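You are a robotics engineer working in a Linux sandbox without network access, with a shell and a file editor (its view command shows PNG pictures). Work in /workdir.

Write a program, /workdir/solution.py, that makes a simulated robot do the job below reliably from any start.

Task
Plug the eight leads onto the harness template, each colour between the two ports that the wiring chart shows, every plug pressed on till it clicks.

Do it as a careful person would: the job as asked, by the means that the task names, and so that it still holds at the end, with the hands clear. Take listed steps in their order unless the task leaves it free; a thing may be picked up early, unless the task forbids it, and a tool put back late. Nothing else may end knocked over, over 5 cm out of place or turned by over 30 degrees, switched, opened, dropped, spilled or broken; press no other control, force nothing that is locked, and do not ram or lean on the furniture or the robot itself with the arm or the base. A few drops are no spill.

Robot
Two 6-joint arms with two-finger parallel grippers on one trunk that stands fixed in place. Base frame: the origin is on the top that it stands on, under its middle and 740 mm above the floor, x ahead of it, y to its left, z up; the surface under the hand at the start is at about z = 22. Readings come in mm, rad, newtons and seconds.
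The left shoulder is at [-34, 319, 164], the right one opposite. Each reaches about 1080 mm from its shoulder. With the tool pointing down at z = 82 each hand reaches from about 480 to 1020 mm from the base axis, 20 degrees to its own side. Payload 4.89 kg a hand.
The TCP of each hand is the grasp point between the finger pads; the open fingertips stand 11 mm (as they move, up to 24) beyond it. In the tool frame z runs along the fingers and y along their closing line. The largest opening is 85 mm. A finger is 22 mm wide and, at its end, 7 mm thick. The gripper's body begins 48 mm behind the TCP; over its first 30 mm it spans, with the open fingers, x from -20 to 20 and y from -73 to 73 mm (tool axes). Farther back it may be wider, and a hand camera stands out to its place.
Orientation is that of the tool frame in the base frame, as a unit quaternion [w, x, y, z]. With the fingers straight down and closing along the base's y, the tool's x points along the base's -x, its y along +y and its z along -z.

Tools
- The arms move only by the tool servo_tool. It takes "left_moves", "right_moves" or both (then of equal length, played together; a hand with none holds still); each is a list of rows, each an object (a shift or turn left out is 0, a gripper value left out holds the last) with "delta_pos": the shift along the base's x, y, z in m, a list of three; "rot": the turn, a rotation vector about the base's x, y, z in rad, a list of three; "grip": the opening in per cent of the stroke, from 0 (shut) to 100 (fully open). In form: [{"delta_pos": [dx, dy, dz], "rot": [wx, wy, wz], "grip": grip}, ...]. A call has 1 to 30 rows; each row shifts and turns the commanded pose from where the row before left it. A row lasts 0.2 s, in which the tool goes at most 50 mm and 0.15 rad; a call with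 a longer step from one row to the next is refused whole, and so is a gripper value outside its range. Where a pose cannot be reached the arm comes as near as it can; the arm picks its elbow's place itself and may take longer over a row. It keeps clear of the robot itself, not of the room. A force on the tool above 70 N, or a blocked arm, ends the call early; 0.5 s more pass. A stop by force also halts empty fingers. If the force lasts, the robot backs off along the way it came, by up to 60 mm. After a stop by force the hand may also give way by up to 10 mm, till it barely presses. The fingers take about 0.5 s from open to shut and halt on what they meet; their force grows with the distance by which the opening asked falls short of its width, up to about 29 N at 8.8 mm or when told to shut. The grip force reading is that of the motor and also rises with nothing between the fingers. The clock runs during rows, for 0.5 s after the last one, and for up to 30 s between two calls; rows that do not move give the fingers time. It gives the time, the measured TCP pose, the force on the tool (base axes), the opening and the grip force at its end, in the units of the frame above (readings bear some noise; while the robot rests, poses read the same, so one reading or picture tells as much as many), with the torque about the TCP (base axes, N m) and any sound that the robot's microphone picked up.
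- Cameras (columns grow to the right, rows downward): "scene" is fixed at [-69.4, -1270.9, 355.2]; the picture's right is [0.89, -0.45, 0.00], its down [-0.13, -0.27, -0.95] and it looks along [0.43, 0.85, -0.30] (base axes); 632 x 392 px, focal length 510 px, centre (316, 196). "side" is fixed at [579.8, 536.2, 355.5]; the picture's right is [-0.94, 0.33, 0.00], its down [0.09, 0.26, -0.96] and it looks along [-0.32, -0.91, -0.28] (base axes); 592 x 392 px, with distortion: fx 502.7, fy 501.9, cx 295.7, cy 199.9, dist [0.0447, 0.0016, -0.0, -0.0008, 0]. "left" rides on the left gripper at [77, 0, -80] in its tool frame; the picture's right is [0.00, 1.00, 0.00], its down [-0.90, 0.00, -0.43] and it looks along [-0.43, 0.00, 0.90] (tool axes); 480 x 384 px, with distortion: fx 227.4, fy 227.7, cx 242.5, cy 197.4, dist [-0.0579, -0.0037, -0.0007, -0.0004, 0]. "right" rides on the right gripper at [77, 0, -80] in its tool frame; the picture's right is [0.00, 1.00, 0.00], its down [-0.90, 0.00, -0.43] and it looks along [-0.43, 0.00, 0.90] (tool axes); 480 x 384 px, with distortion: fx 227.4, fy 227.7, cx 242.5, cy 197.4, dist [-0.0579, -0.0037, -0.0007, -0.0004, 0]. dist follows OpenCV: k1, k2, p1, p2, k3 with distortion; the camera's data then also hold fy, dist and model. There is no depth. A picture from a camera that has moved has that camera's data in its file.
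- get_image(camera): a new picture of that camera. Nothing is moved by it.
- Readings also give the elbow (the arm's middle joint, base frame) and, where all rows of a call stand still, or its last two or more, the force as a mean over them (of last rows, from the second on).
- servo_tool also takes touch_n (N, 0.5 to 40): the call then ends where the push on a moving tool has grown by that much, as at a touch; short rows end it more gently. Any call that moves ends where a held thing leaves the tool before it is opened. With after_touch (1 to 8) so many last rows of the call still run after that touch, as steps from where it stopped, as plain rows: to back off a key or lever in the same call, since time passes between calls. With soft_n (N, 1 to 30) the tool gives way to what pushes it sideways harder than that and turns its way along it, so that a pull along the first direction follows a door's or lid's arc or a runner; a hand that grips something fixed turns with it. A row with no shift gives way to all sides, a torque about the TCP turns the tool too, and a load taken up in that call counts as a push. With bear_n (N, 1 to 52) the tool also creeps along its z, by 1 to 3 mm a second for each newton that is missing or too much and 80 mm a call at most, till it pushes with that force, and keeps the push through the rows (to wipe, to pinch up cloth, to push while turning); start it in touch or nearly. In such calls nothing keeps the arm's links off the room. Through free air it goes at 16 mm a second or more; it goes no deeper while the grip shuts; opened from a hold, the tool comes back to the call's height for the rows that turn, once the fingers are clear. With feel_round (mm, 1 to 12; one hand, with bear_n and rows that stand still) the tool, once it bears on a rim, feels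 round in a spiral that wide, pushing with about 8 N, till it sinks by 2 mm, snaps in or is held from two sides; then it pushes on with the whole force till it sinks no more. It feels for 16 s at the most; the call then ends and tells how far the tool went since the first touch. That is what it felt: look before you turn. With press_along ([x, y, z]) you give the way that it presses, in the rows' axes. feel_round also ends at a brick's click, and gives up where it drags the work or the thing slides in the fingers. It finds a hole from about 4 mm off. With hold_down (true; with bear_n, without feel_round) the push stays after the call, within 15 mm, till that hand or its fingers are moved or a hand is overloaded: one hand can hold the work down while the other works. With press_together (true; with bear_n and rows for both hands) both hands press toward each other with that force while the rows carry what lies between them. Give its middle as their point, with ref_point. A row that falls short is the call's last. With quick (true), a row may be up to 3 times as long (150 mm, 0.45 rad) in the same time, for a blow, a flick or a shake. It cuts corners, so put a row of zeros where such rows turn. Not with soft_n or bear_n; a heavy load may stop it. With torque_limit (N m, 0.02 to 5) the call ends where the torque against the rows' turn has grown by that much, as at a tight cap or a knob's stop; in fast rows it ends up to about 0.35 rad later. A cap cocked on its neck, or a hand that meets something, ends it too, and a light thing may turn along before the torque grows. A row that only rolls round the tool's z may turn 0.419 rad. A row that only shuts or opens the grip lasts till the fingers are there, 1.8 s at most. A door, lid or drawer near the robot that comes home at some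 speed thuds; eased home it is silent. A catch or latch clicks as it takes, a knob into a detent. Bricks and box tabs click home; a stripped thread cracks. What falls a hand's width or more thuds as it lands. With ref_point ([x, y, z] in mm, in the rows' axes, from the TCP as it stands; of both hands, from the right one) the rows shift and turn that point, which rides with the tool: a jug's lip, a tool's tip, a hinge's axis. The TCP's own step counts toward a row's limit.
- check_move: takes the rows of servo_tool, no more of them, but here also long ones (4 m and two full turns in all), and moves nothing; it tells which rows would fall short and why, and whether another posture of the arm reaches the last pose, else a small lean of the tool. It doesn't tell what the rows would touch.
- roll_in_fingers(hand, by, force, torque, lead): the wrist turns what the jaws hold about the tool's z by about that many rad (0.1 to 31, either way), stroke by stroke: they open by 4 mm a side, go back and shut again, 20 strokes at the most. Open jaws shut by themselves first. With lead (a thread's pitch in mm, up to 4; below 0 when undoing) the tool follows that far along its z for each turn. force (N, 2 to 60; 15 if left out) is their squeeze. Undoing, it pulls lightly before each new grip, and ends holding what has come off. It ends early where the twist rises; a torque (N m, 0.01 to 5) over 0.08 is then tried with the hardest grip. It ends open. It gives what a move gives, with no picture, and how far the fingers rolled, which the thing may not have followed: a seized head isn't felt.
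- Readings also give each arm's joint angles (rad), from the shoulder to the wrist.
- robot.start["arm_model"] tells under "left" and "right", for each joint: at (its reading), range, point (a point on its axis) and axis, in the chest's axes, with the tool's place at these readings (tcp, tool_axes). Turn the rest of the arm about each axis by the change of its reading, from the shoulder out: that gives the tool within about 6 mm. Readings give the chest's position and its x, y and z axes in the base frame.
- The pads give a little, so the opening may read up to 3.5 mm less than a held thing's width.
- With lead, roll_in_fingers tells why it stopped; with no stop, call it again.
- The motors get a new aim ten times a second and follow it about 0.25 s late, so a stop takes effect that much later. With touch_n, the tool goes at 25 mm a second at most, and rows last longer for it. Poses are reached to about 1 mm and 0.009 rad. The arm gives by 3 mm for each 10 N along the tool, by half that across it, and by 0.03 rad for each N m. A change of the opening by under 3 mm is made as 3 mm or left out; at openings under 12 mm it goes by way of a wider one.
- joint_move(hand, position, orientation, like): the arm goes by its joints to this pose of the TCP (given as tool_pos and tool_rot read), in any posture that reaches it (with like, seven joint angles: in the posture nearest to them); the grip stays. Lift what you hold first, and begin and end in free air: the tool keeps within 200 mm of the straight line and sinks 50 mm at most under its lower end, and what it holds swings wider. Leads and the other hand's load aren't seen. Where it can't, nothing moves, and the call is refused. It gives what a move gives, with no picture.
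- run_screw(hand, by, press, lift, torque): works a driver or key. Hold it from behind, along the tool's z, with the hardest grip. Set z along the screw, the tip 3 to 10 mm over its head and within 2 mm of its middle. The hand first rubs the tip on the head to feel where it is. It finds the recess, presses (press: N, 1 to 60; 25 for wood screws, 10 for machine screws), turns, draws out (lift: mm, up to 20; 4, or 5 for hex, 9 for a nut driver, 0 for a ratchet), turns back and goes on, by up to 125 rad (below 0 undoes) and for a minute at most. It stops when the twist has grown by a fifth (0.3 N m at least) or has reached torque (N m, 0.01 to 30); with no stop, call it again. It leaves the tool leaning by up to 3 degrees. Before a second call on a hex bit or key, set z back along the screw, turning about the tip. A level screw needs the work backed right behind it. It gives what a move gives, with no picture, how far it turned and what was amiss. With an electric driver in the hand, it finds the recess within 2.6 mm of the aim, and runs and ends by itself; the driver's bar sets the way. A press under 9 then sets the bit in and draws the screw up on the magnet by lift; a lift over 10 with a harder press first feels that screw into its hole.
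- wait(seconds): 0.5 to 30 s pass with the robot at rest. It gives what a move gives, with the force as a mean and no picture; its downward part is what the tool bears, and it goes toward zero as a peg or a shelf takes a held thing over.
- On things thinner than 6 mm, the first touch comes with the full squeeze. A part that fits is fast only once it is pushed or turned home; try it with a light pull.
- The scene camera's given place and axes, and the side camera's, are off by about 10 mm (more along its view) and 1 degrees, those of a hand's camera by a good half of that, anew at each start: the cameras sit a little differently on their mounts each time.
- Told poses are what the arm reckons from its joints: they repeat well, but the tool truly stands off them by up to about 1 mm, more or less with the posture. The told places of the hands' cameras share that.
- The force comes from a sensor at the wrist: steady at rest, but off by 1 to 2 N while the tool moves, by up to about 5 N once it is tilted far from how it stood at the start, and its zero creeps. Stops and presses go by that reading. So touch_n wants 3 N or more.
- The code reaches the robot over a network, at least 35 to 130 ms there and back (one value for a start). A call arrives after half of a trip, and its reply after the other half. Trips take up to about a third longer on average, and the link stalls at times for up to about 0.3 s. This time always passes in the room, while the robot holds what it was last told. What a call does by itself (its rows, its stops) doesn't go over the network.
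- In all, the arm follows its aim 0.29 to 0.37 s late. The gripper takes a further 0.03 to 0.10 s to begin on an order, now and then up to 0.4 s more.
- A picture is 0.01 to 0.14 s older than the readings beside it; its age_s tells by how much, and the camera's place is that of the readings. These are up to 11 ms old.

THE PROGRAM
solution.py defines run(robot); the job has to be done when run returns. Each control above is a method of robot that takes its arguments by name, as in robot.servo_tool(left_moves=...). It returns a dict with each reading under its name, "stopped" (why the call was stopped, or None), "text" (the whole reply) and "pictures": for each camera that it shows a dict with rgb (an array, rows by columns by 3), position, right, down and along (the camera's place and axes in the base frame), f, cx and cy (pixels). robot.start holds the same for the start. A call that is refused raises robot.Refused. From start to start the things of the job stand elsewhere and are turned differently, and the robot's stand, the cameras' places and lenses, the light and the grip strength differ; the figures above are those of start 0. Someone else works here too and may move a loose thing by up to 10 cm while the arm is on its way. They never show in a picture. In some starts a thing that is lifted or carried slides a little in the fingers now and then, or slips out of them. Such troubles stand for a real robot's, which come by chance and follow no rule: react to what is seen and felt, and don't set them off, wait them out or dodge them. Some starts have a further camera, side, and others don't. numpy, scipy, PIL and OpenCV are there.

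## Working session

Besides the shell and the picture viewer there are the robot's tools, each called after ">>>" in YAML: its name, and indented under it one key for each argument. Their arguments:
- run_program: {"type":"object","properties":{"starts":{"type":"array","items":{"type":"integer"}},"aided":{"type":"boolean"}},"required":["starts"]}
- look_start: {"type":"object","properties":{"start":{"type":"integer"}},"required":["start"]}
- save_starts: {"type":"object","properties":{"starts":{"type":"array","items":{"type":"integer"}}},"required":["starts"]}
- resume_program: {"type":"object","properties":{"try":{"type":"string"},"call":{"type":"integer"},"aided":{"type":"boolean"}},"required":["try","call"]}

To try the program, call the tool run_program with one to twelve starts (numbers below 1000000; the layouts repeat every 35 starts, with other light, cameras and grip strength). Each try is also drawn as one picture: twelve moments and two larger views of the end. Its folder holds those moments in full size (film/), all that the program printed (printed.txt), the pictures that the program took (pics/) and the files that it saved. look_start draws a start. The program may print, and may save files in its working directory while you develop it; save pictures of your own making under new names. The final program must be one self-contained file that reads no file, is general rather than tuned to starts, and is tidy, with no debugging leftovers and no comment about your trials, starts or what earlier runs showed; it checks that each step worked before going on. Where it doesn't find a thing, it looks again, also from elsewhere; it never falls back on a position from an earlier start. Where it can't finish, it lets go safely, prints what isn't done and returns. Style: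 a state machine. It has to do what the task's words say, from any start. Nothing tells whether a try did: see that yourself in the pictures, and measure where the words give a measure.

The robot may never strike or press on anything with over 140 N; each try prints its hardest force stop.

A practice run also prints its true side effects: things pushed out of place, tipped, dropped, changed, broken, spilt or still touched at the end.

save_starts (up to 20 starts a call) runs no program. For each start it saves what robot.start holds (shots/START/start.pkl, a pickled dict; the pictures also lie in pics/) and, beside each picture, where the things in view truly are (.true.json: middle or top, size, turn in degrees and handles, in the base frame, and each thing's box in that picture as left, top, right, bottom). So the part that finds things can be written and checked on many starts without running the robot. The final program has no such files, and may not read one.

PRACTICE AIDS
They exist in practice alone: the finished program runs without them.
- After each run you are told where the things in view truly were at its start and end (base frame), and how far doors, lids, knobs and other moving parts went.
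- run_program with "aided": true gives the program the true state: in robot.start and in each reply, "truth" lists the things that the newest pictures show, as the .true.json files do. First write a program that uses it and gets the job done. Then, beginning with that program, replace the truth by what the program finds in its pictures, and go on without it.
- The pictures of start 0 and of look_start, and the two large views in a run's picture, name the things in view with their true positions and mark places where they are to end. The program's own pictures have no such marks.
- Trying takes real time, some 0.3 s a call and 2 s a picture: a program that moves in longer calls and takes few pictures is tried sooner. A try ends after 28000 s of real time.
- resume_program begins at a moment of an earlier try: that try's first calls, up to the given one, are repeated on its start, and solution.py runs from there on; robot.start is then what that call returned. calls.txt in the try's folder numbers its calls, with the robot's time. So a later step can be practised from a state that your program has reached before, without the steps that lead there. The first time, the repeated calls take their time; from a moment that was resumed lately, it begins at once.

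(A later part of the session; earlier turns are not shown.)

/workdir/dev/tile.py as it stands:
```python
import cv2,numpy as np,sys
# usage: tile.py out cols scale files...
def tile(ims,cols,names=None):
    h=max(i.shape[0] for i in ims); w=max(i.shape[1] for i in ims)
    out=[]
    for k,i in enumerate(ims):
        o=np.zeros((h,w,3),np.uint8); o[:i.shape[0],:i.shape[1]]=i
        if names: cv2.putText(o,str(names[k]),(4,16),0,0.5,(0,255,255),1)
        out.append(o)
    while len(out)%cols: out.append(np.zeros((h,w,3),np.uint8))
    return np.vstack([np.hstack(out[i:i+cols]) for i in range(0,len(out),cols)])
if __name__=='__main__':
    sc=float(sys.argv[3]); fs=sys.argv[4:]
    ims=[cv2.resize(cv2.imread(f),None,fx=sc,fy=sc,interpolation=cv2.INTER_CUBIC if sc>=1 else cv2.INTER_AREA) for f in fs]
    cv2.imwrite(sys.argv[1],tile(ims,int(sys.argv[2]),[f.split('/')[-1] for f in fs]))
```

```bash
cd /workdir/dev; sed -n 1,300p parts/p7_job.py
```

```text
# ---------------------------------------------------------------- the job

class State(Enum):
    MAKE_ROOM = auto()
    FIND_TEMPLATE = auto()
    READ_CHART = auto()
    SURVEY = auto()
    CHOOSE = auto()
    LOCATE = auto()
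    SEARCH = auto()
    PICK = auto()
    SET_ASIDE = auto()
    LAY_OUT = auto()
    BRING = auto()
    PLUG_IN = auto()
    PRESS = auto()
    CHECK = auto()
    RECOVER = auto()
    WITHDRAW = auto()
    REPORT = auto()
    DONE = auto()


HANDLING = (State.PICK, State.SET_ASIDE, State.LAY_OUT, State.BRING, State.PLUG_IN, State.PRESS)


class Job:
    """The state machine: each state is the method of its name, and gives the next state."""

    def __init__(self, robot):
        self.robot, self.hand = robot, Hand(robot)
        self.eyes, self.room = Eyes(self.hand), self.hand.room
        self.leads, self.lead = [], None
        self.plan = None
        self.haven = None                 # near where the held plug may be put down, and a point of its cord
        self.resume = State.MAKE_ROOM     # where to go on after a setback
        self.failed, self.setbacks = None, 0

    @property
    def grasp(self):
        return self.plan and self.plan.grasp

    def run(self):
        state = State.MAKE_ROOM
        while state is not State.DONE:
            try:
                self.robot.note("==", state.name, self.lead and self.lead.colour)  #D
                state = getattr(self, state.name.lower())()
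            except (Stuck, self.robot.Refused):
                self.robot.trouble(state.name, self.lead and self.lead.colour)  #D
                self.failed, self.setbacks = state, self.setbacks + 1
                if state is State.WITHDRAW:
                    state = State.REPORT
                else:
                    state = State.RECOVER if self.setbacks < ALL_PATIENCE + 5 else State.WITHDRAW

    # -------------------------------------------------------- getting to know the bench

    def make_room(self):
        """Takes the left hand up and out of the right arm's way."""
        shift = (PARKED - self.hand.reply["left_tool_pos"]) / 1000
        count = int(np.linalg.norm(shift) / 0.048) + 1
        self.hand.reply = self.robot.servo_tool(left_moves=[{"delta_pos": list(shift / count)}] * count)
        if np.linalg.norm(PARKED - self.hand.reply["left_tool_pos"]) > 50:
            raise Stuck("the left hand is still in the way")
        return State.FIND_TEMPLATE

    def find_template(self):
        self.resume = State.FIND_TEMPLATE
        self.eyes.find_board()
        self.robot.keep("cal", (self.eyes.board, self.hand.mount, self.eyes.balance))  #D
        return State.READ_CHART

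    def read_chart(self):
        self.eyes.find_wiring()
        self.leads = [Lead(colour, {name: on_board(self.eyes.board, [*PORTS[name], DISC_TOP - BOARD_TOP])
                                    for name in names}) for colour, names in self.eyes.wiring.items()]
        self.map_things()
        return State.SURVEY

    def survey(self):
        self.resume = State.SURVEY
        self.eyes.references = self.eyes.board_views()
        self.robot.keep("board", ("empty", self.robot.pics(len(self.eyes.stations))))  #D
        self.eyes.survey()
        e = self.eyes; self.robot.keep("survey", (e.bench.copy(), e.bare.copy(), dict(e.loose), self.room.layers["clutter"][1] < 0, e.chart))  #D
        self.resume = State.CHOOSE
        return State.CHOOSE

    def seats(self):
        return [lead.ports[port] for lead in self.leads for port in lead.seated]

    def map_things(self, but=None):
        """Puts the pins and the plugs into the room's maps, but for the plug at that place."""
        self.room.put_posts("pins", PIN_TOP, 3, [lead.ports[p] for lead in self.leads for p in lead.free_ports])
        self.room.put_posts("seated", DISC_TOP + HEIGHT, RADIUS, self.seats())
        self.hand.arches = ARCHES * bool(self.seats())
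        self.room.put_posts("loose", HEIGHT, RADIUS + 2, [p for places in self.eyes.loose.values() for p in places
                                                          if but is None or np.linalg.norm((p - but)[:2]) > 9])

    # -------------------------------------------------------- what to take next

    def choose(self):
        """Goes on with a lead that is half done, else takes one that lies on top and can keep off the free pins."""
        if self.hand.pops:
            return State.CHECK
        options = []
        for lead in self.leads:
            if not lead.free_ports or lead.setbacks >= PATIENCE:
                continue
            pins = [other.ports[p] for other in self.leads if other is not lead for p in other.free_ports]
            elbow_room = self.eyes.elbow_room(lead.colour)
            for lead.side in [lead.side] if lead.seated else [1, -1]:
                clear = np.linalg.norm(lead.bow(lead.side)[:, None] - np.array(pins + [UP * 1000]), axis=-1).min()
                rest = min(resting_spots(self.hand, elbow_room, lead, p, lead.stub_wish(p))[0][0] for p in lead.free_ports)
                cost = 12 * ramp(clear, 42, 0) + rest + 40 * (lead.buried + lead.hooked) + 3 * lead.setbacks + 70 * lead.lost
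                options.append((cost - 100 * len(lead.seated) - 20 * bool(lead.moves), lead.side, lead))
        if not options or self.setbacks >= ALL_PATIENCE:
            return State.WITHDRAW
        _, side, self.lead = min(options, key=lambda option: option[0])
        self.lead.side = side
        self.robot.note("options", *[f"{o[2].colour}{o[1]:+d}:{o[0]:.1f}" for o in sorted(options, key=lambda o: o[0])[:6]])  #D
        return State.LOCATE

    def locate(self):
        """Looks where the lead's loose plugs were last seen, and on the template if one is missing there."""
        lead, eyes = self.lead, self.eyes
        known = [p for p in eyes.loose[lead.colour] if lead.reaches(p)]
        view = eyes.glance(known[:2]) if known else None
        places = [p for p in eyes.loose[lead.colour] if lead.reaches(p)]
        if not (lead.seated or lead.hooked) and eyes.hooked(lead.colour):
            lead.hooked = True
            self.robot.note("hooked", lead.colour)  #D
            return State.CHOOSE
        if view and len(places) > 1 and not (lead.seated or lead.buried or lead.moves):
            whole = eyes.wholeness(view, lead.colour)
            self.robot.note("whole", whole)  #D
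            if whole < 0.55:
                lead.buried = 1.0 - whole
                return State.CHOOSE
        if len(places) < len(lead.free_ports) and (lead.seated or lead.setbacks) and self.plan_for_stray(0.6):
            return State.PICK
        return State.PICK if self.plan_for(places) else State.SEARCH

    def search(self):
        """Looks for the lead all over the bench and the template, and follows up mere hints of its colour."""
        lead, eyes = self.lead, self.eyes
        centre, reach = (lead.anchor, lead.length + 25) if lead.seated else (eyes.board[:3], 700)
        self.map_things()
        if lead.seated and not lead.lost and self.plan_for(eyes.hunches(lead.colour, centre, reach)):
            return State.PICK
        eyes.survey()
        self.map_things()
        places = [p for p in eyes.loose[lead.colour] if lead.reaches(p)]
        if self.plan_for(places + eyes.hunches(lead.colour, centre, reach)):
            return State.PICK
        if len(eyes.loose[lead.colour]) < len(lead.free_ports) and self.plan_for_stray(0.45 if lead.lost < 2 else 0.3):
            return State.PICK
        lead.lost += 1
        lead.setbacks += lead.lost - 1
        raise Stuck("no plug of that colour can be got at")

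    def haven_for(self, plug):
        cord = self.eyes.cord_toward(self.lead.colour, plug.middle)
        return plug.middle, plug.middle + 55 * level(heading(plug.stub)) if cord is None else cord

    def putting_down(self, plug, grasp, haven):
        """The best plan to put a plug down, if possible at the end of its straightened cord, or None."""
        facts = self.hand, self.eyes.elbow_room(self.lead.colour), self.lead, plug, grasp
        pullable = bool(self.lead.seated) and (grasp.cover > 0 or plug.tilt < 120 and plug.stub[2] < 0.75)
        plans = [plan_setting(*facts, *haven), plan_stretching(*facts) if pullable else None]
        for plan in filter(None, plans):
            plan.cost += 8 * (pullable and not plan.stretch)
        return min(filter(None, plans), key=lambda plan: plan.cost, default=None)

    def plans_for(self, plug):
        """The ways to seat a plug or, failing that, to set it aside so that it can be taken better."""
        hand, lead, elbow_room = self.hand, self.lead, self.eyes.elbow_room(self.lead.colour)
        self.map_things(but=plug.middle)
        if lead.hooked and self.eyes.past_foot(plug.middle):
            return self.plans_to_topple(plug)
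        if lead.hooked and not (lead.toppled or lead.lost > 1):
            return []
        grasps = lead.warily(across_grasps(hand, plug))
        plans = [plan_seating(hand, lead, plug, [g for g in grasps if g.firm and (abs(g.stub) < 90) == ahead], port)
                 for port in lead.free_ports for ahead in (True, False)]
        plans = [plan for plan in plans if plan and (lead.seated or plan_lay_out(hand, elbow_room, lead, plan))]
        if not plans or plug.tilt > 60:
            pinches = lead.warily(end_pinches(hand, plug)) if 50 < plug.tilt < 120 else []
            haven, penalty = self.haven_for(plug), 4 if plans else 50
            for grasp in pinches + grasps[:2] + lead.warily(loose_grasps(hand, plug))[:2]:
                plan = self.putting_down(plug, grasp, haven)
                if plan:
                    plan.cost += penalty + 15 * (not grasp.cover)
                    plans.append(plan)
        for plan in plans:
            plan.cost += 200 * lead.shuns(plug.middle)
        return plans

    def plans_to_topple(self, plug):
        """Of a hooked lead, the plug beside the template has to pass under it, which it does only on its side."""
        lead, eyes = self.lead, self.eyes
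        lead.toppled = 70 < plug.tilt < 110
        if lead.toppled:
            return []
        other = min(eyes.loose[lead.colour], key=eyes.past_foot)
        plan = plan_toppling(self.hand, eyes.elbow_room(lead.colour), lead, plug, eyes.board, other)
        return [plan] if plan else []

    def plan_for(self, places):
        """Looks closely at plugs on the bench and plans for the handiest; tells whether there is one."""
        lead, eyes, plans = self.lead, self.eyes, []
        self.map_things()

        def urgency(place):
            room = min(self.room.gap(place[None], ("loose",))[0], 60)
            return room - 100 * lead.shuns(place) + 200 * (lead.hooked and eyes.past_foot(place))

        for place in sorted(places[:2], key=urgency, reverse=True) + places[2:]:
            plug = eyes.examine(lead.colour, place)
            self.robot.exam(lead.colour, place, plug)  #D
            eyes.loose[lead.colour] = [p for p in eyes.loose[lead.colour] if p is not place]
            if plug:
                eyes.loose[lead.colour].append(plug.middle)
                plans += self.plans_for(plug)
                if any(lead.hooked or plan.port and plan.grasp.cost < 2.5 and plan.cost < 50 for plan in plans):
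                    break
        if plans:
            self.plan = min(plans, key=lambda plan: plan.cost)
            self.haven = self.haven_for(self.plan.plug)
            self.map_things(but=self.plan.plug.middle)
            self.robot.plan(self)  #D
        return bool(plans)

    def plan_for_stray(self, least):
        """Plans to take a plug of the lead off the template; tells whether there is one that likely."""
        hand, lead, eyes = self.hand, self.lead, self.eyes
        likelihood, place = eyes.stray(lead.colour, self.seats())
        self.robot.note("stray", lead.colour, likelihood, place)  #D
        if likelihood < least:
            return False
        self.map_things()
        plug, elbow_room = Plug(place, np.eye(3)), eyes.elbow_room(lead.colour)
        floor = max(place[2] - 16, BOARD_TOP + 3 * (self.room.beside("pins", place) < 28))
        port = next(iter(lead.seated), min(lead.ports, key=lambda name: np.linalg.norm(lead.ports[name] - place)))
        _, near = resting_spots(hand, elbow_room, lead, port, lead.stub_wish(port))[0]
        if not lead.seated and eyes.loose[lead.colour]:
            near = 0.6 * eyes.loose[lead.colour][0] + 0.4 * place
        for grasp in lead.warily(loose_grasps(hand, plug, floor))[:5]:
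            plan = plan_setting(hand, elbow_room, lead, plug, grasp, near, place)
            if plan:
                self.plan, self.haven = plan, (near, place)
                self.robot.plan(self)  #D
                return True
        return False

    # -------------------------------------------------------- carrying a plug

    def check_hold(self):
        if self.hand.width < RADIUS:
            raise Stuck("the fingers are empty")

    def pull(self, *way, force=7):
        """Carries the plug gently along a way on which its cord may catch."""
        if self.hand.move(*way, touch_n=force):
            raise Stuck("the cord is caught")
        self.check_hold()

    def swing(self, goal):
        """Carries the second plug to a pose, on a way with more slack each time its cord gets taut."""
        hand, lead = self.hand, self.lead
        for _ in range(3):
            if not hand.move(*plan_swing(hand, lead, self.grasp, goal), touch_n=7):
                return self.check_hold()
            lead.kinked = min(lead.kinked + 15, 60)
            hand.move(shifted(hand.pose, 15 * unit(lead.anchor + 60 * UP - hand.pose[:3])), speed=40, rest=1)
        raise Stuck("the cord is caught")

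    def let_go(self, opening):
        self.hand.grip(opening)
        self.hand.move(shifted(self.hand.pose, 32 * UP), speed=60)

    def mouth(self):
        tip, axes = self.hand.measured()
        return tip + axes @ self.grasp.mouth

    def pick(self):
        hand, grasp, lead, middle = self.hand, self.grasp, self.lead, self.plan.plug.middle
        on_template = middle[2] > BOARD_TOP
        lead.lost = 0
        hand.travel(shifted(grasp.pose, 35 * UP), opening=grasp.opening, lowest=60, rest=2)
        if hand.move(grasp.pose, speed=25, touch_n=6):
            if hand.pose[2] > grasp.pose[2] + (2.5 if grasp.cover else 6):
                raise Stuck("the fingers met something on their way down")
            hand.move(shifted(hand.pose, (0.5 if grasp.cover else 3) * UP))
        hand.shut(gently=on_template)
        for _ in range(2):
            if grasp.lean and hand.width > 2 * RADIUS + 1.5:
```

```bash
cd /workdir/dev; sed -n 301,600p parts/p7_job.py
```

```text
                hand.grip(grasp.opening)
                hand.move(shifted(hand.pose, -1.5 * level(hand.pose[3])))
                hand.shut(gently=False)
        self.robot.snap("gripped", self)  #D
        self.check_hold()
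        if grasp.cover and abs(hand.width - 2 * RADIUS) > 1.5:
            hand.grip(grasp.opening)
            raise Stuck("the plug lay askew in the fingers")
        self.eyes.loose[lead.colour] = [p for p in self.eyes.loose[lead.colour] if p is not middle]
        start, tight = hand.pose, 20 - self.room.beside("board", middle)
        if tight > 0 and not on_template:
            ways = level(np.arange(0, 360, 15.0))
            start = shifted(start, ways[self.room.beside("board", middle + 30 * ways).argmax()] * tight + 2 * UP)
            self.pull(start)
        if on_template:
            self.pull(shifted(start, 14 * UP), force=28)
        inward = unit((self.haven[1] - start[:3]) * [1, 1, 0]) * (tight < 0)
        self.pull(shifted(start, 15 * UP), shifted(start, 40 * UP + 6 * inward))
        if not self.plan.port:
            return State.SET_ASIDE
        return State.BRING if lead.seated else State.LAY_OUT

    def stretch(self, pose):
        """Pulls the kinks out of the cord above that pose; gives the pose at which to put the plug down then."""
        hand, lead = self.hand, self.lead
        out = level(heading(pose[:3] + tool_axes(pose) @ self.grasp.mouth - lead.anchor))
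        poses = np.array([shifted(pose, by * out) for by in np.arange(-24, 45, 2.0)])
        raised = poses + [0, 0, STRETCH_HEIGHT, 0, 0]
        self.swing(raised[0])
        hand.move(raised[0], rest=2)
        if hand.move(raised[np.argmax(np.r_[hand.margin(raised[1:], RELEASE) < 2, True])], speed=8, touch_n=3):
            lead.kinked = 0.0
        self.check_hold()
        too_far = (poses - hand.pose)[:, :3] @ out + EASE
        room = np.minimum(*(hand.margin(poses + np.r_[by * level(pose[3]) + UP, 0, 0], RELEASE) for by in (0, self.grasp.tipping)))
        self.robot.note("stretched", (hand.pose - pose)[:3] @ out - EASE)  #D
        return poses[np.argmin(abs(too_far) + 100 * (room < 2) + 200 * (too_far > EASE - 4))]

    def tip_upright(self):
        """Presses the leaning plug's rim on the bench and drags its top till it stands."""
        count = int(self.grasp.tipping / 1.5) + 1
        step = level(self.hand.pose[3]) * self.grasp.tipping / count / 1000
        self.hand.send([{}] * 3 + [{"delta_pos": list(step)}] * count, bear_n=9, press_along=[0, 0, -1])

    def set_aside(self):
        """Puts the held plug down on the bench, upright if the hold allows, where it can be taken better."""
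        hand, lead, plan = self.hand, self.lead, self.plan
        if plan.port:
            plan = self.putting_down(plan.plug, plan.grasp, self.haven)
        if plan is None:
            raise Stuck("there is no place to put the plug down")
        self.robot.note("setting", plan.pose, plan.stretch, "lean", plan.grasp.lean, "from", self.haven)  #D
        pose = plan.pose
        if plan.stretch:
            pose = self.stretch(pose)
            hand.move(shifted(pose, STRETCH_HEIGHT * UP), shifted(pose, 10 * UP), speed=40, rest=2)
        elif lead.seated:
            self.swing(shifted(pose, 20 * UP))
        else:
            height = max(hand.pose[2], 45)
            self.pull(*hand.route(shifted(pose, 20 * UP), RELEASE, height, over_board=height - 20))
        hand.move(shifted(pose, -1.5 * UP), speed=12, touch_n=3)
        self.robot.note("set at", hand.pose[2] - pose[2])  #D
        if plan.grasp.lean:
            self.tip_upright()
        self.robot.snap("set", self)  #D
        place = self.mouth() * [1, 1, 0] + UP * BODY_MIDDLE
        self.eyes.loose[lead.colour].insert(0, place)
        if self.failed in (State.PICK, State.LAY_OUT) and not lead.seated:
            lead.shunned = place
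        self.let_go(max(hand.width + 6, RELEASE))
        lead.moves += 1
        lead.setbacks += lead.moves > 3
        self.failed = None
        return State.CHOOSE

    def thread(self):
        """Draws the toppled plug under the template, well behind its foot, and then out at the near edge."""
        hand, lead, board = self.hand, self.lead, self.eyes.board
        along = [(-155, -110, 70), (-155, 40, 70), (-210, 150, 60), (-290, 215, 55)]
        over, out = [(-180, 20, 160), (-180, -130, 195)], [(-290, -260, 70), (-380, -370, 55)]
        for force in (8, 11, 14):
            stalled = hand.move(*plan_threading(hand, self.grasp, board, along), speed=60, touch_n=force)
            self.robot.snap("along", self)  #D
            self.check_hold()
            hand.move(*plan_threading(hand, self.grasp, board, along[:1] if stalled else over), speed=80, rest=1)
            stalled = hand.move(*plan_threading(hand, self.grasp, board, out), speed=60, touch_n=force)
            self.robot.snap("out", self)  #D
            self.check_hold()
            if not stalled:
                lead.hooked = lead.toppled = False
                return
            hand.move(*plan_threading(hand, self.grasp, board, out[:1]), speed=80, rest=1)
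        raise Stuck("the cord is caught")

    def lift_lead(self, high):
        """Gets the lead out from under the template if need be, and raises it till it hangs free."""
        hand, plan, lead = self.hand, self.plan, self.lead
        others = [p for p in self.eyes.loose[lead.colour] if np.linalg.norm(p - plan.plug.middle) < lead.length + 20]
        other = (others or [self.haven[1]])[0]
        if lead.hooked:
            self.thread()
            other = (hand.pose[:3] + on_board(self.eyes.board, FOOT)) / 2
            self.haven = self.mouth() + 0.6 * (other - self.mouth()), other
        elif others and (drawing := plan_drawing(hand, lead, plan.plug, other)):
            self.pull(*drawing)
            self.haven = self.mouth(), other
            self.robot.snap("drawn", self)  #D
        self.robot.note("layout", len(plan.way), "drawn" if self.haven[1] is other and others else "")  #D
        if hand.move(*plan_peeling(hand, plan.grasp, other, high), touch_n=7):
            self.robot.snap("tug", self)  #D
            self.pull(hand.pose, *plan_tug(hand, lead), force=9)
            self.haven = self.mouth(), other
            self.pull(*plan_peeling(hand, plan.grasp, (other + 2 * hand.pose[:3]) / 3, high))
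        self.check_hold()

    def lay_out(self):
        """Lifts the whole lead, drags its other plug upright on the bench and brings the held one over its pin."""
        hand, plan, lead = self.hand, self.plan, self.lead
        high, down, *way = plan.way
        self.lift_lead(high)
        self.eyes.lifted(lead.colour)
        for each in self.leads:
            each.buried = 0.0
        self.eyes.loose[lead.colour] = [plan.spot + UP * BODY_MIDDLE]
        self.haven = 0.65 * plan.spot + 0.35 * lead.ports[plan.port], plan.spot
        hand.travel(high, lowest=high[2], speed=130, rest=4)
        self.check_hold()
        hand.move(down, speed=50, rest=4)
        self.pull(*way[:-2])
        hand.move(*way[-2:], speed=50, rest=2)
        return State.PLUG_IN

    def bring(self):
        """Swings the second plug over to its pin."""
        hover = self.grasp.over(self.lead.ports[self.plan.port] + UP * HOVER, self.plan.yaw)
        self.swing(hover)
        self.hand.move(hover, rest=2)
        return State.PLUG_IN

    # -------------------------------------------------------- seating a plug

    def feel(self, reach, aim):
        """Feels round for the pin and pushes; tells whether the plug sank or was held, and that near the aim."""
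        ended = self.hand.send([{}] * 3, bear_n=PUSH, feel_round=reach, press_along=[0, 0, -1]) or ""
        self.robot.note("felt", (self.mouth() - self.lead.ports[self.plan.port]) @ spin(self.plan.yaw), self.hand.clicks)  #D
        self.check_hold()
        return "sank" in ended and np.linalg.norm((self.mouth() - aim)[:2]) < 4

    def plug_in(self):
        """Feels the plug onto its pin and pushes; lets go of it once it has clicked or the pin holds it."""
        hand, grasp, plan = self.hand, self.grasp, self.plan
        aim = self.lead.ports[plan.port] + UP * (PIN_TOP - DISC_TOP + 4)
        self.robot.snap("hover", self)  #D
        hand.clicks = 0
        for reach in (4, 4, 7):
            self.check_hold()
            hand.move(grasp.over(aim, plan.yaw), speed=25, touch_n=5)
            if all(hand.clicks or self.feel(wide, aim) for wide in (reach, 4)) or hand.clicks:
                self.let_go(RELEASE)
                return State.PRESS
            self.robot.snap("missed", self)  #D
            off = self.mouth() - aim
            if off[2] < -8:
                aim = aim - 3.5 * unit(off * [1, 1, 0])
            hand.move(shifted(hand.pose, UP * (6 - off[2])), speed=25, rest=1)
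        raise Stuck("the plug does not find its pin")

    def touch_top(self, port, turn=0):
        """Brings the shut fingers down on the plug at a port; gives how far it stands proud, or None without one."""
        hand, top = self.hand, port + UP * HEIGHT
        options = np.array([(*top, yaw, pitch) for pitch in (0, 15, -15, 25, -25, 35, -35, 45)
                            for yaw in np.r_[hand.pose[3], hand.arm.bearing(top) + np.arange(-160, 161, 20)]])
        options[:, :3] += tool_axes(options)[:, :, 0] * FINGER_HALF_WIDTH * np.sign(options[:, 4:])
        room = np.minimum(hand.margin(options + [0, 0, 4, 0, 0], 0), hand.margin(options + [0, 0, 20, 0, 0], 0))
        costs = abs(options[:, 4]) + abs(abs(options[:, 3] - hand.pose[3]) - turn) / 15 + 1000 * (room < 3)
        pose = options[np.argmin(costs + 100 * ramp(hand.leeway(options, HARDEST_PUSH), 4, -12))]
        hand.travel(shifted(pose, 15 * UP), opening=0, rest=2)
        return hand.pose[2] - pose[2] if hand.move(shifted(pose, -3 * UP), speed=12, touch_n=5) else None

    def push_home(self, proud):
        """Presses on the touched plug harder and harder, and rocks it on the way, till it clicks or is down."""
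        hand, lowest = self.hand, self.hand.measured()[0][2] - proud - 2
        steps = [-2 * UP] * 5 + [3 * level(a) for a in (0.0, 180.0, 180.0, 0.0, 90.0, 270.0, 270.0, 90.0)] + [-1.5 * UP] * 6
        with contextlib.suppress(Stuck):
            for step in steps:
                if hand.clicks or hand.force[2] > HARDEST_PUSH or hand.measured()[0][2] < lowest:
                    break
                hand.move(shifted(hand.pose, step), speed=10)
        self.robot.note("pressed", hand.force, hand.measured()[0], hand.clicks)  #D

    def back_off(self):
        self.hand.move(np.r_[self.hand.pose[:2], DISC_TOP + HEIGHT + 35, self.hand.pose[3:]], speed=60, rest=1)

    def press(self):
        """Presses on the plug's top with the shut fingers, unless it has clicked already."""
        hand, plan, lead = self.hand, self.plan, self.lead
        for turn in (0, 90):
            if hand.clicks:
                break
            proud = self.touch_top(lead.ports[plan.port], turn)
            self.robot.note("top", proud)  #D
            on_pin = proud is not None and 0.8 < proud < 8.5
            if on_pin:
                self.push_home(proud)
            self.back_off()
            if not on_pin:
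                break
        if not hand.clicks:
            raise Stuck("the plug did not click")
        lead.seated[plan.port] = plan.yaw + self.grasp.stub
        lead.moves, lead.shunned, self.failed = 0, None, None
        self.robot.note("seated", lead.colour, plan.port)  #D
        if not lead.free_ports:
            self.eyes.lifted(lead.colour)
        self.map_things()
        return State.CHOOSE

    def check(self):
        """After a plug was heard to come off, feels which ones still sit and presses home those that stand proud."""
        hand = self.hand
        for lead, port in [(lead, port) for lead in self.leads for port in lead.seated]:
            hand.clicks, proud = 0, self.touch_top(lead.ports[port])
            self.robot.note("checked", lead.colour, port, proud)  #D
            if proud is not None and proud > 1.8:
                self.push_home(proud)
            self.back_off()
            if proud is None or proud > 3.5 and not hand.clicks:
                del lead.seated[port]
                lead.setbacks += 1
        hand.pops = 0
        self.map_things()
        return State.CHOOSE

    # -------------------------------------------------------- when something goes wrong, and at the end

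    def free_hand(self):
        """Lowers what the hand holds as far as it can, lets go and rises."""
        hand = self.hand
        if hand.opening == 0 and hand.width > RADIUS:
            poses = hand.pose - np.outer(np.arange(0, hand.pose[2], 4.0), [0, 0, 1, 0, 0])
            poses = poses[:np.argmax(np.r_[hand.margin(poses, RELEASE) < 6, True])]
            if len(poses):
                hand.move(poses[-1], touch_n=4)
        hand.grip(max(RELEASE, hand.width + 8))
        hand.move(shifted(hand.pose, UP * max(100 - hand.pose[2], 10)), speed=60, rest=1)

    def recover(self):
        """Puts a plug that is still held down on the bench, else frees the hand and has things looked at again."""
        hand, lead, handled = self.hand, self.lead, self.failed in HANDLING
        self.robot.snap("trouble", self)  #D
        hand.follow()
        if lead:
            lead.setbacks += 1
        if handled:
            lead.failures.append(self.grasp.pose)
            if hand.opening == 0 and hand.width > RADIUS and self.failed is not State.SET_ASIDE:
                return State.SET_ASIDE
            if self.room.beside("board", hand.pose) > 5:
                self.eyes.loose[lead.colour].insert(0, hand.pose[:3] * [1, 1, 0] + UP * BODY_MIDDLE)
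        self.free_hand()
        self.failed = None
        return self.resume

    def withdraw(self):
        self.free_hand()
        if self.leads:
            self.hand.travel(np.r_[self.eyes.board[:3] + [20, 0, 170], 0, 15], opening=STROKE, lowest=120, rest=1)
            self.eyes.board_views(); self.robot.keep("board", ("end", self.robot.pics(len(self.eyes.stations))))  #D
        return State.REPORT

    def report(self):
        missing = [f"the {lead.colour} plug at {port}" for lead in self.leads for port in lead.free_ports]
        if not self.leads:
            print("Not done: no lead is plugged on, as the template or the chart could not be read.")
        else:
            print(f"Not done: {', '.join(missing)}." if missing else "All eight leads are plugged on.")
        return State.DONE


def run(robot):
    Job(robot).run()
```

```bash
cd /workdir/dev; cat st1.py; cat tr.py; cat x11.py; cat final.py; cat stub.py
```

```text
import re,sys,glob,collections
run=sys.argv[1]; only=sys.argv[2:]
for f in sorted(glob.glob(f'../runs/{run}_start*/trace.txt')):
    if only and f.split('start')[1].split('/')[0] not in only: continue
    groups=[]; cur=None; n=0; bad=False
    for l in open(f):
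        if l[0]!='#':
            if l.split() and l.split()[0].isdigit(): n=int(l.split()[0])
            if groups and 'passed its limit' in l: groups[-1].append('!!!FORCE'+re.search(r'limit at (\d+)',l)[1]+f'@{n}')
            if groups and 'pop' in l: groups[-1].append(f'!POP@{n}')
            continue
        l=l[2:].strip(); w=l.split()
        if w[0]=='==' and w[1]=='LOCATE' and w[2]!=cur: cur=w[2]; groups.append([f'{cur}@{n}'])
        if not groups:
            if w[0]=='!!': print(l)
            continue
        out=groups[-1]
        if w[0]=='exam':
            m=re.search(r' t(\d+) top(\S+) stub(\S+)/(\S+) m(\S+)',l)
            out.append('-' if not m else 'S' if int(m[1])<25 else 'H' if int(m[1])>150 else f'L{m[4]}' if 65<int(m[1])<115 else f'T{m[1]}')
        elif w[0]=='plan': out.append('[%s%s]'%(re.search(r'beta (\S+)',l)[1].split('.')[0],'' if 'port' in l else 'x' if 'op 36' in l else 'a'))
        elif w[0]=='layout': out.append('LAY' if w[1:3]==['1','6'] else 'LAY(%s,%s)'%(w[1],w[2]))
        elif w[0]=='seated': out.append('OK')
        elif w[0]=='stray': out.append('y'+w[2])
        elif w[0]=='!!': out.append('!'+w[1][:4]+':'+w[-1][:7]+f'@{n}')
    print('==',f.split('/')[2],n)
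    for g in groups:
        if any(x[0]=='!' for x in g) or len(g)>13: print('  ',' '.join(g[:60]))
import sys,re
for a in sys.argv[1:]:
    run,lo,hi=a.split(':'); n=0; print('--',a)
    for l in open(f'/workdir/runs/{run.replace("_","_start")}/trace.txt'):
        if l[0].isdigit(): n=int(l.split()[0])
        if int(lo)<=n<=int(hi) and not l.strip().endswith('pic') and not l.startswith(('# ==','# snap','# opt')):
            l=l.split("[\x27head pan")[0].split("[\x27hardest")[0]; l=re.sub(r"\[?'stops so far[^']*'\]?|\(right hand\)|'press_along': \[0, 0, -1\]|the force on the tool|\(the readings[^)]*\)",'',l)
            l=re.sub(r'^(\d+) [\d.]+ ',r'\1 ',l); l=re.sub(r'M \[[^]]*\] ','',l); l=re.sub(r'(\.\d)\d+',r'\1',l)
            print(re.sub(' +',' ',l).strip()[:170])
import os; os.environ['OMP_NUM_THREADS']=os.environ['OPENBLAS_NUM_THREADS']='1'
import sys; sys.path.insert(0,'/workdir/dev')
import core, harness
from core import *
harness.LIMIT=900
class J(Job):
    def survey(self):
        r=Job.survey(self); s=int(os.getcwd().split('start')[1])%35
        for l in self.leads:
            if l.colour!=('red' if s==16 else 'blue'): l.setbacks=99
            else: l.setbacks=PATIENCE-4
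        return r
    def withdraw(self): return State.REPORT
run=harness.guarded(lambda R:J(R).run())
import build
text=''.join(l for l in build.source().splitlines(True) if not l.rstrip().endswith('#D'))
open('/workdir/dev/final_solution.py','w').write(text)
import os; os.environ['OMP_NUM_THREADS']=os.environ['OPENBLAS_NUM_THREADS']='1'
import sys; sys.path.insert(0,'/workdir/dev')
import core, harness
run=harness.guarded(core.run)
```

```bash
cd /workdir/dev; cat harness.py; cat pv.py; cat k3.py
```

```text
import pickle,time,sys,traceback,numpy as np
np.set_printoptions(suppress=True,precision=1,linewidth=220)
def desc(f):
    hd=lambda v:np.degrees(np.arctan2(v[1],v[0]))
    return 'none' if f is None else '%s t%.0f top%.0f stub%.0f/%.0f m%.2f %s'%(f.middle,f.tilt,hd(f.axis),hd(f.stub),np.degrees(np.arcsin(f.stub[2])),f.match,getattr(f,'results',[])[:3])
LIMIT=5400
class Proxy:
    def __init__(s,robot):
        s._r=robot; s.t0=time.time(); s.start=robot.start; s.Refused=robot.Refused; s.n=0; s.log=[]; s.truth=robot.start.get('truth'); s.clock=0; s.f=open('trace.txt','w'); s.last=robot.start
    def __getattr__(s,name):
        def call(**k):
            if time.time()-s.t0>LIMIT or s.n>1800: raise RuntimeError('watchdog')
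            s.n+=1; r=getattr(s._r,name)(**k); s.clock=r.get('clock',s.clock)
            if name=='get_image':
                s.truth=r.get('truth'); d=r['pictures'][k['camera']]; d['call']=s.n; d['cam']=k['camera']
                s.log.append(('pic',s.n,{a:b for a,b in d.items() if a!='rgb'},s.truth,{a:b for a,b in s.last.items() if a.startswith('right')}))
                print(s.n,'pic',file=s.f,flush=True)
            elif 'right_tool_pos' in r:
                s.last=r
                extra=[l[:300] for l in r['text'].split('\n') if not l.startswith(('left','right','chest','clock','stopped'))]
                print(s.n,r['clock'],len(k.get('right_moves',[])),{a:b for a,b in k.items() if 'moves' not in a} or '',r['right_tool_pos'],'F',r.get('right_mean force',r['right_contact_force']),'M',r['right_moment'],'op',r['right_opening'],r['right_grasp_force'],(r['stopped'] or '').replace('the force on the tool changed by as much as was asked','TOUCH').split('; the commanded')[0],extra or '',file=s.f,flush=True)
            return r
        return call
    def note(s,*a,show=False):
        t=' '.join(str(round(float(x),2)) if isinstance(x,(float,np.floating)) else str(x) for x in a)
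        print('#',t,file=s.f,flush=True)
        if show: print(t,flush=True)
        if a[0]=='!!' or a[:2]==('==','CHOOSE'): s.save()
    def trouble(s,*a): s.note('!!',*a,str(sys.exc_info()[1])[:150])
    def keep(s,tag,obj): s.log.append((tag,s.n,obj))
    def pics(s,n=1): return [e[1] for e in s.log if e[0]=='pic'][-n:]
    def exam(s,c,p,f):
        if f is not None: f.patches=None; f.results=[(round(r[0]),round(r[1].tilt)) for r in sorted(f.results,key=lambda r:r[0])]
        s.keep('exam',(c,p,s.pics(3),f)); s.note('exam',c,p,desc(f))
    def plan(s,j):
        g,p=j.grasp,j.plan; s.keep('plan',(j.lead.colour,p.plug,g,p))
        s.note('plan',j.lead.colour,'grasp',g.pose,'op',g.opening,'beta',g.pitch,'stub',g.stub,'cost',g.cost,*(('port',p.port,'yaw',p.yaw,'astray',(p.yaw+g.stub-j.lead.stub_wish(p.port)+180)%360-180,'cost',p.cost,'spot',p.spot) if p.port else ('aside',p.pose,p.cost)))
    def snap(s,tag,j):
        j.hand.look(); s.keep('snap',(tag,j.lead and j.lead.colour,s.n,j.grasp,j.plan)); s.note('snap',tag,s.n)
    def plugs(s,c): return [t for t in s.truth or [] if t['name']==c+' plug']
    def save(s): pickle.dump(s.log,open('log.pkl','wb'))
def guarded(fn):
    def run(robot):
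        R=Proxy(robot); t0=time.time(); c0=time.process_time()
        try: fn(R)
        except Exception: 
            t=traceback.format_exc(); print(t[-700:]); print(t,file=R.f,flush=True)
        R.note('real',round(time.time()-t0),'cpu',round(time.process_time()-c0),'sim',R.clock); R.save()
    return run
def loadlog(run):
    import cv2
    L=pickle.load(open(run+'/log.pkl','rb'))
    import glob,os
    files=sorted((f for f in glob.glob(run+'/pics/*_right.png') if int(os.path.basename(f).split('_')[0])>0),key=lambda f:int(os.path.basename(f).split('_')[0]))
    ents=[e for e in L if e[0]=='pic' and e[2]['cam']=='right']
    files=files[len(files)-len(ents):] if len(files)>len(ents) else files
    idx={e[1]:(e,f) for e,f in zip(ents,files)}
    class Pics(dict):
        order=[e[1] for e in ents]
        def __missing__(s,n):
            e,f=idx[n]; d=dict(e[2]); d['rgb']=cv2.imread(f)[:,:,::-1].copy(); d['truth']=e[3]; d['state']=e[4]; d['file']=f; s[n]=d; return d
    return L,Pics()
def park(R):
    d=(np.array([400,400,380])-R.start['left_tool_pos'])/1000; n=int(np.linalg.norm(d)/.048)+1
    return R.servo_tool(left_moves=[{'delta_pos':list(d/n)}]*n)
import sys,cv2,numpy as np
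from harness import loadlog
from tile import tile
# usage: pv.py run:n,n,n run:n ... (nearest picture at or after n)
ims=[]
for a in sys.argv[1:]:
    run,ns=a.split(':'); L,P=loadlog('../runs/'+run)
    for n in ns.split(','):
        n=min([k for k in P.order if k>=int(n)] or [P.order[-1]]); im=P[n]['rgb'][:,:,::-1].copy()
        cv2.putText(im,f'{run[4:]} {n}',(3,14),0,0.5,(0,255,255),1); ims.append(im)
cv2.imwrite('a.png',tile(ims,3))
from xp import *
from t12 import why
import pickle,sys
def at(run,n):
    class R: pass
    R.start=pickle.load(open(f'../shots/{int(run[4:])%35}/start.pkl','rb')); R.note=lambda *a:None
    return revive(R,run,n)
if __name__=='__main__':
  for a in sys.argv[1:]:
    run,ns=a.split(':')
    for n in ns.split(','):
        J=at(run,int(n)); H=J.hand; p=J.plan.plug; J.map_things(but=p.middle)
        yaw=H.nearest_turn(p.middle,heading(p.axis)+180); ax=tool_axes([0,0,0,yaw,-6]); edge=p.at(15.8); tip=np.r_[edge[:2],8]+11*ax[:,0]+3.7*ax[:,2]
        print(run,n,J.lead.colour,harness.desc(p)[:60],'yaw',round(yaw),'bear',round(H.arm.bearing(p.middle)),why(H,np.r_[tip,yaw,-6],24),len(end_pinches(H,p)),'plan',J.grasp.pitch,J.grasp.cover)
```

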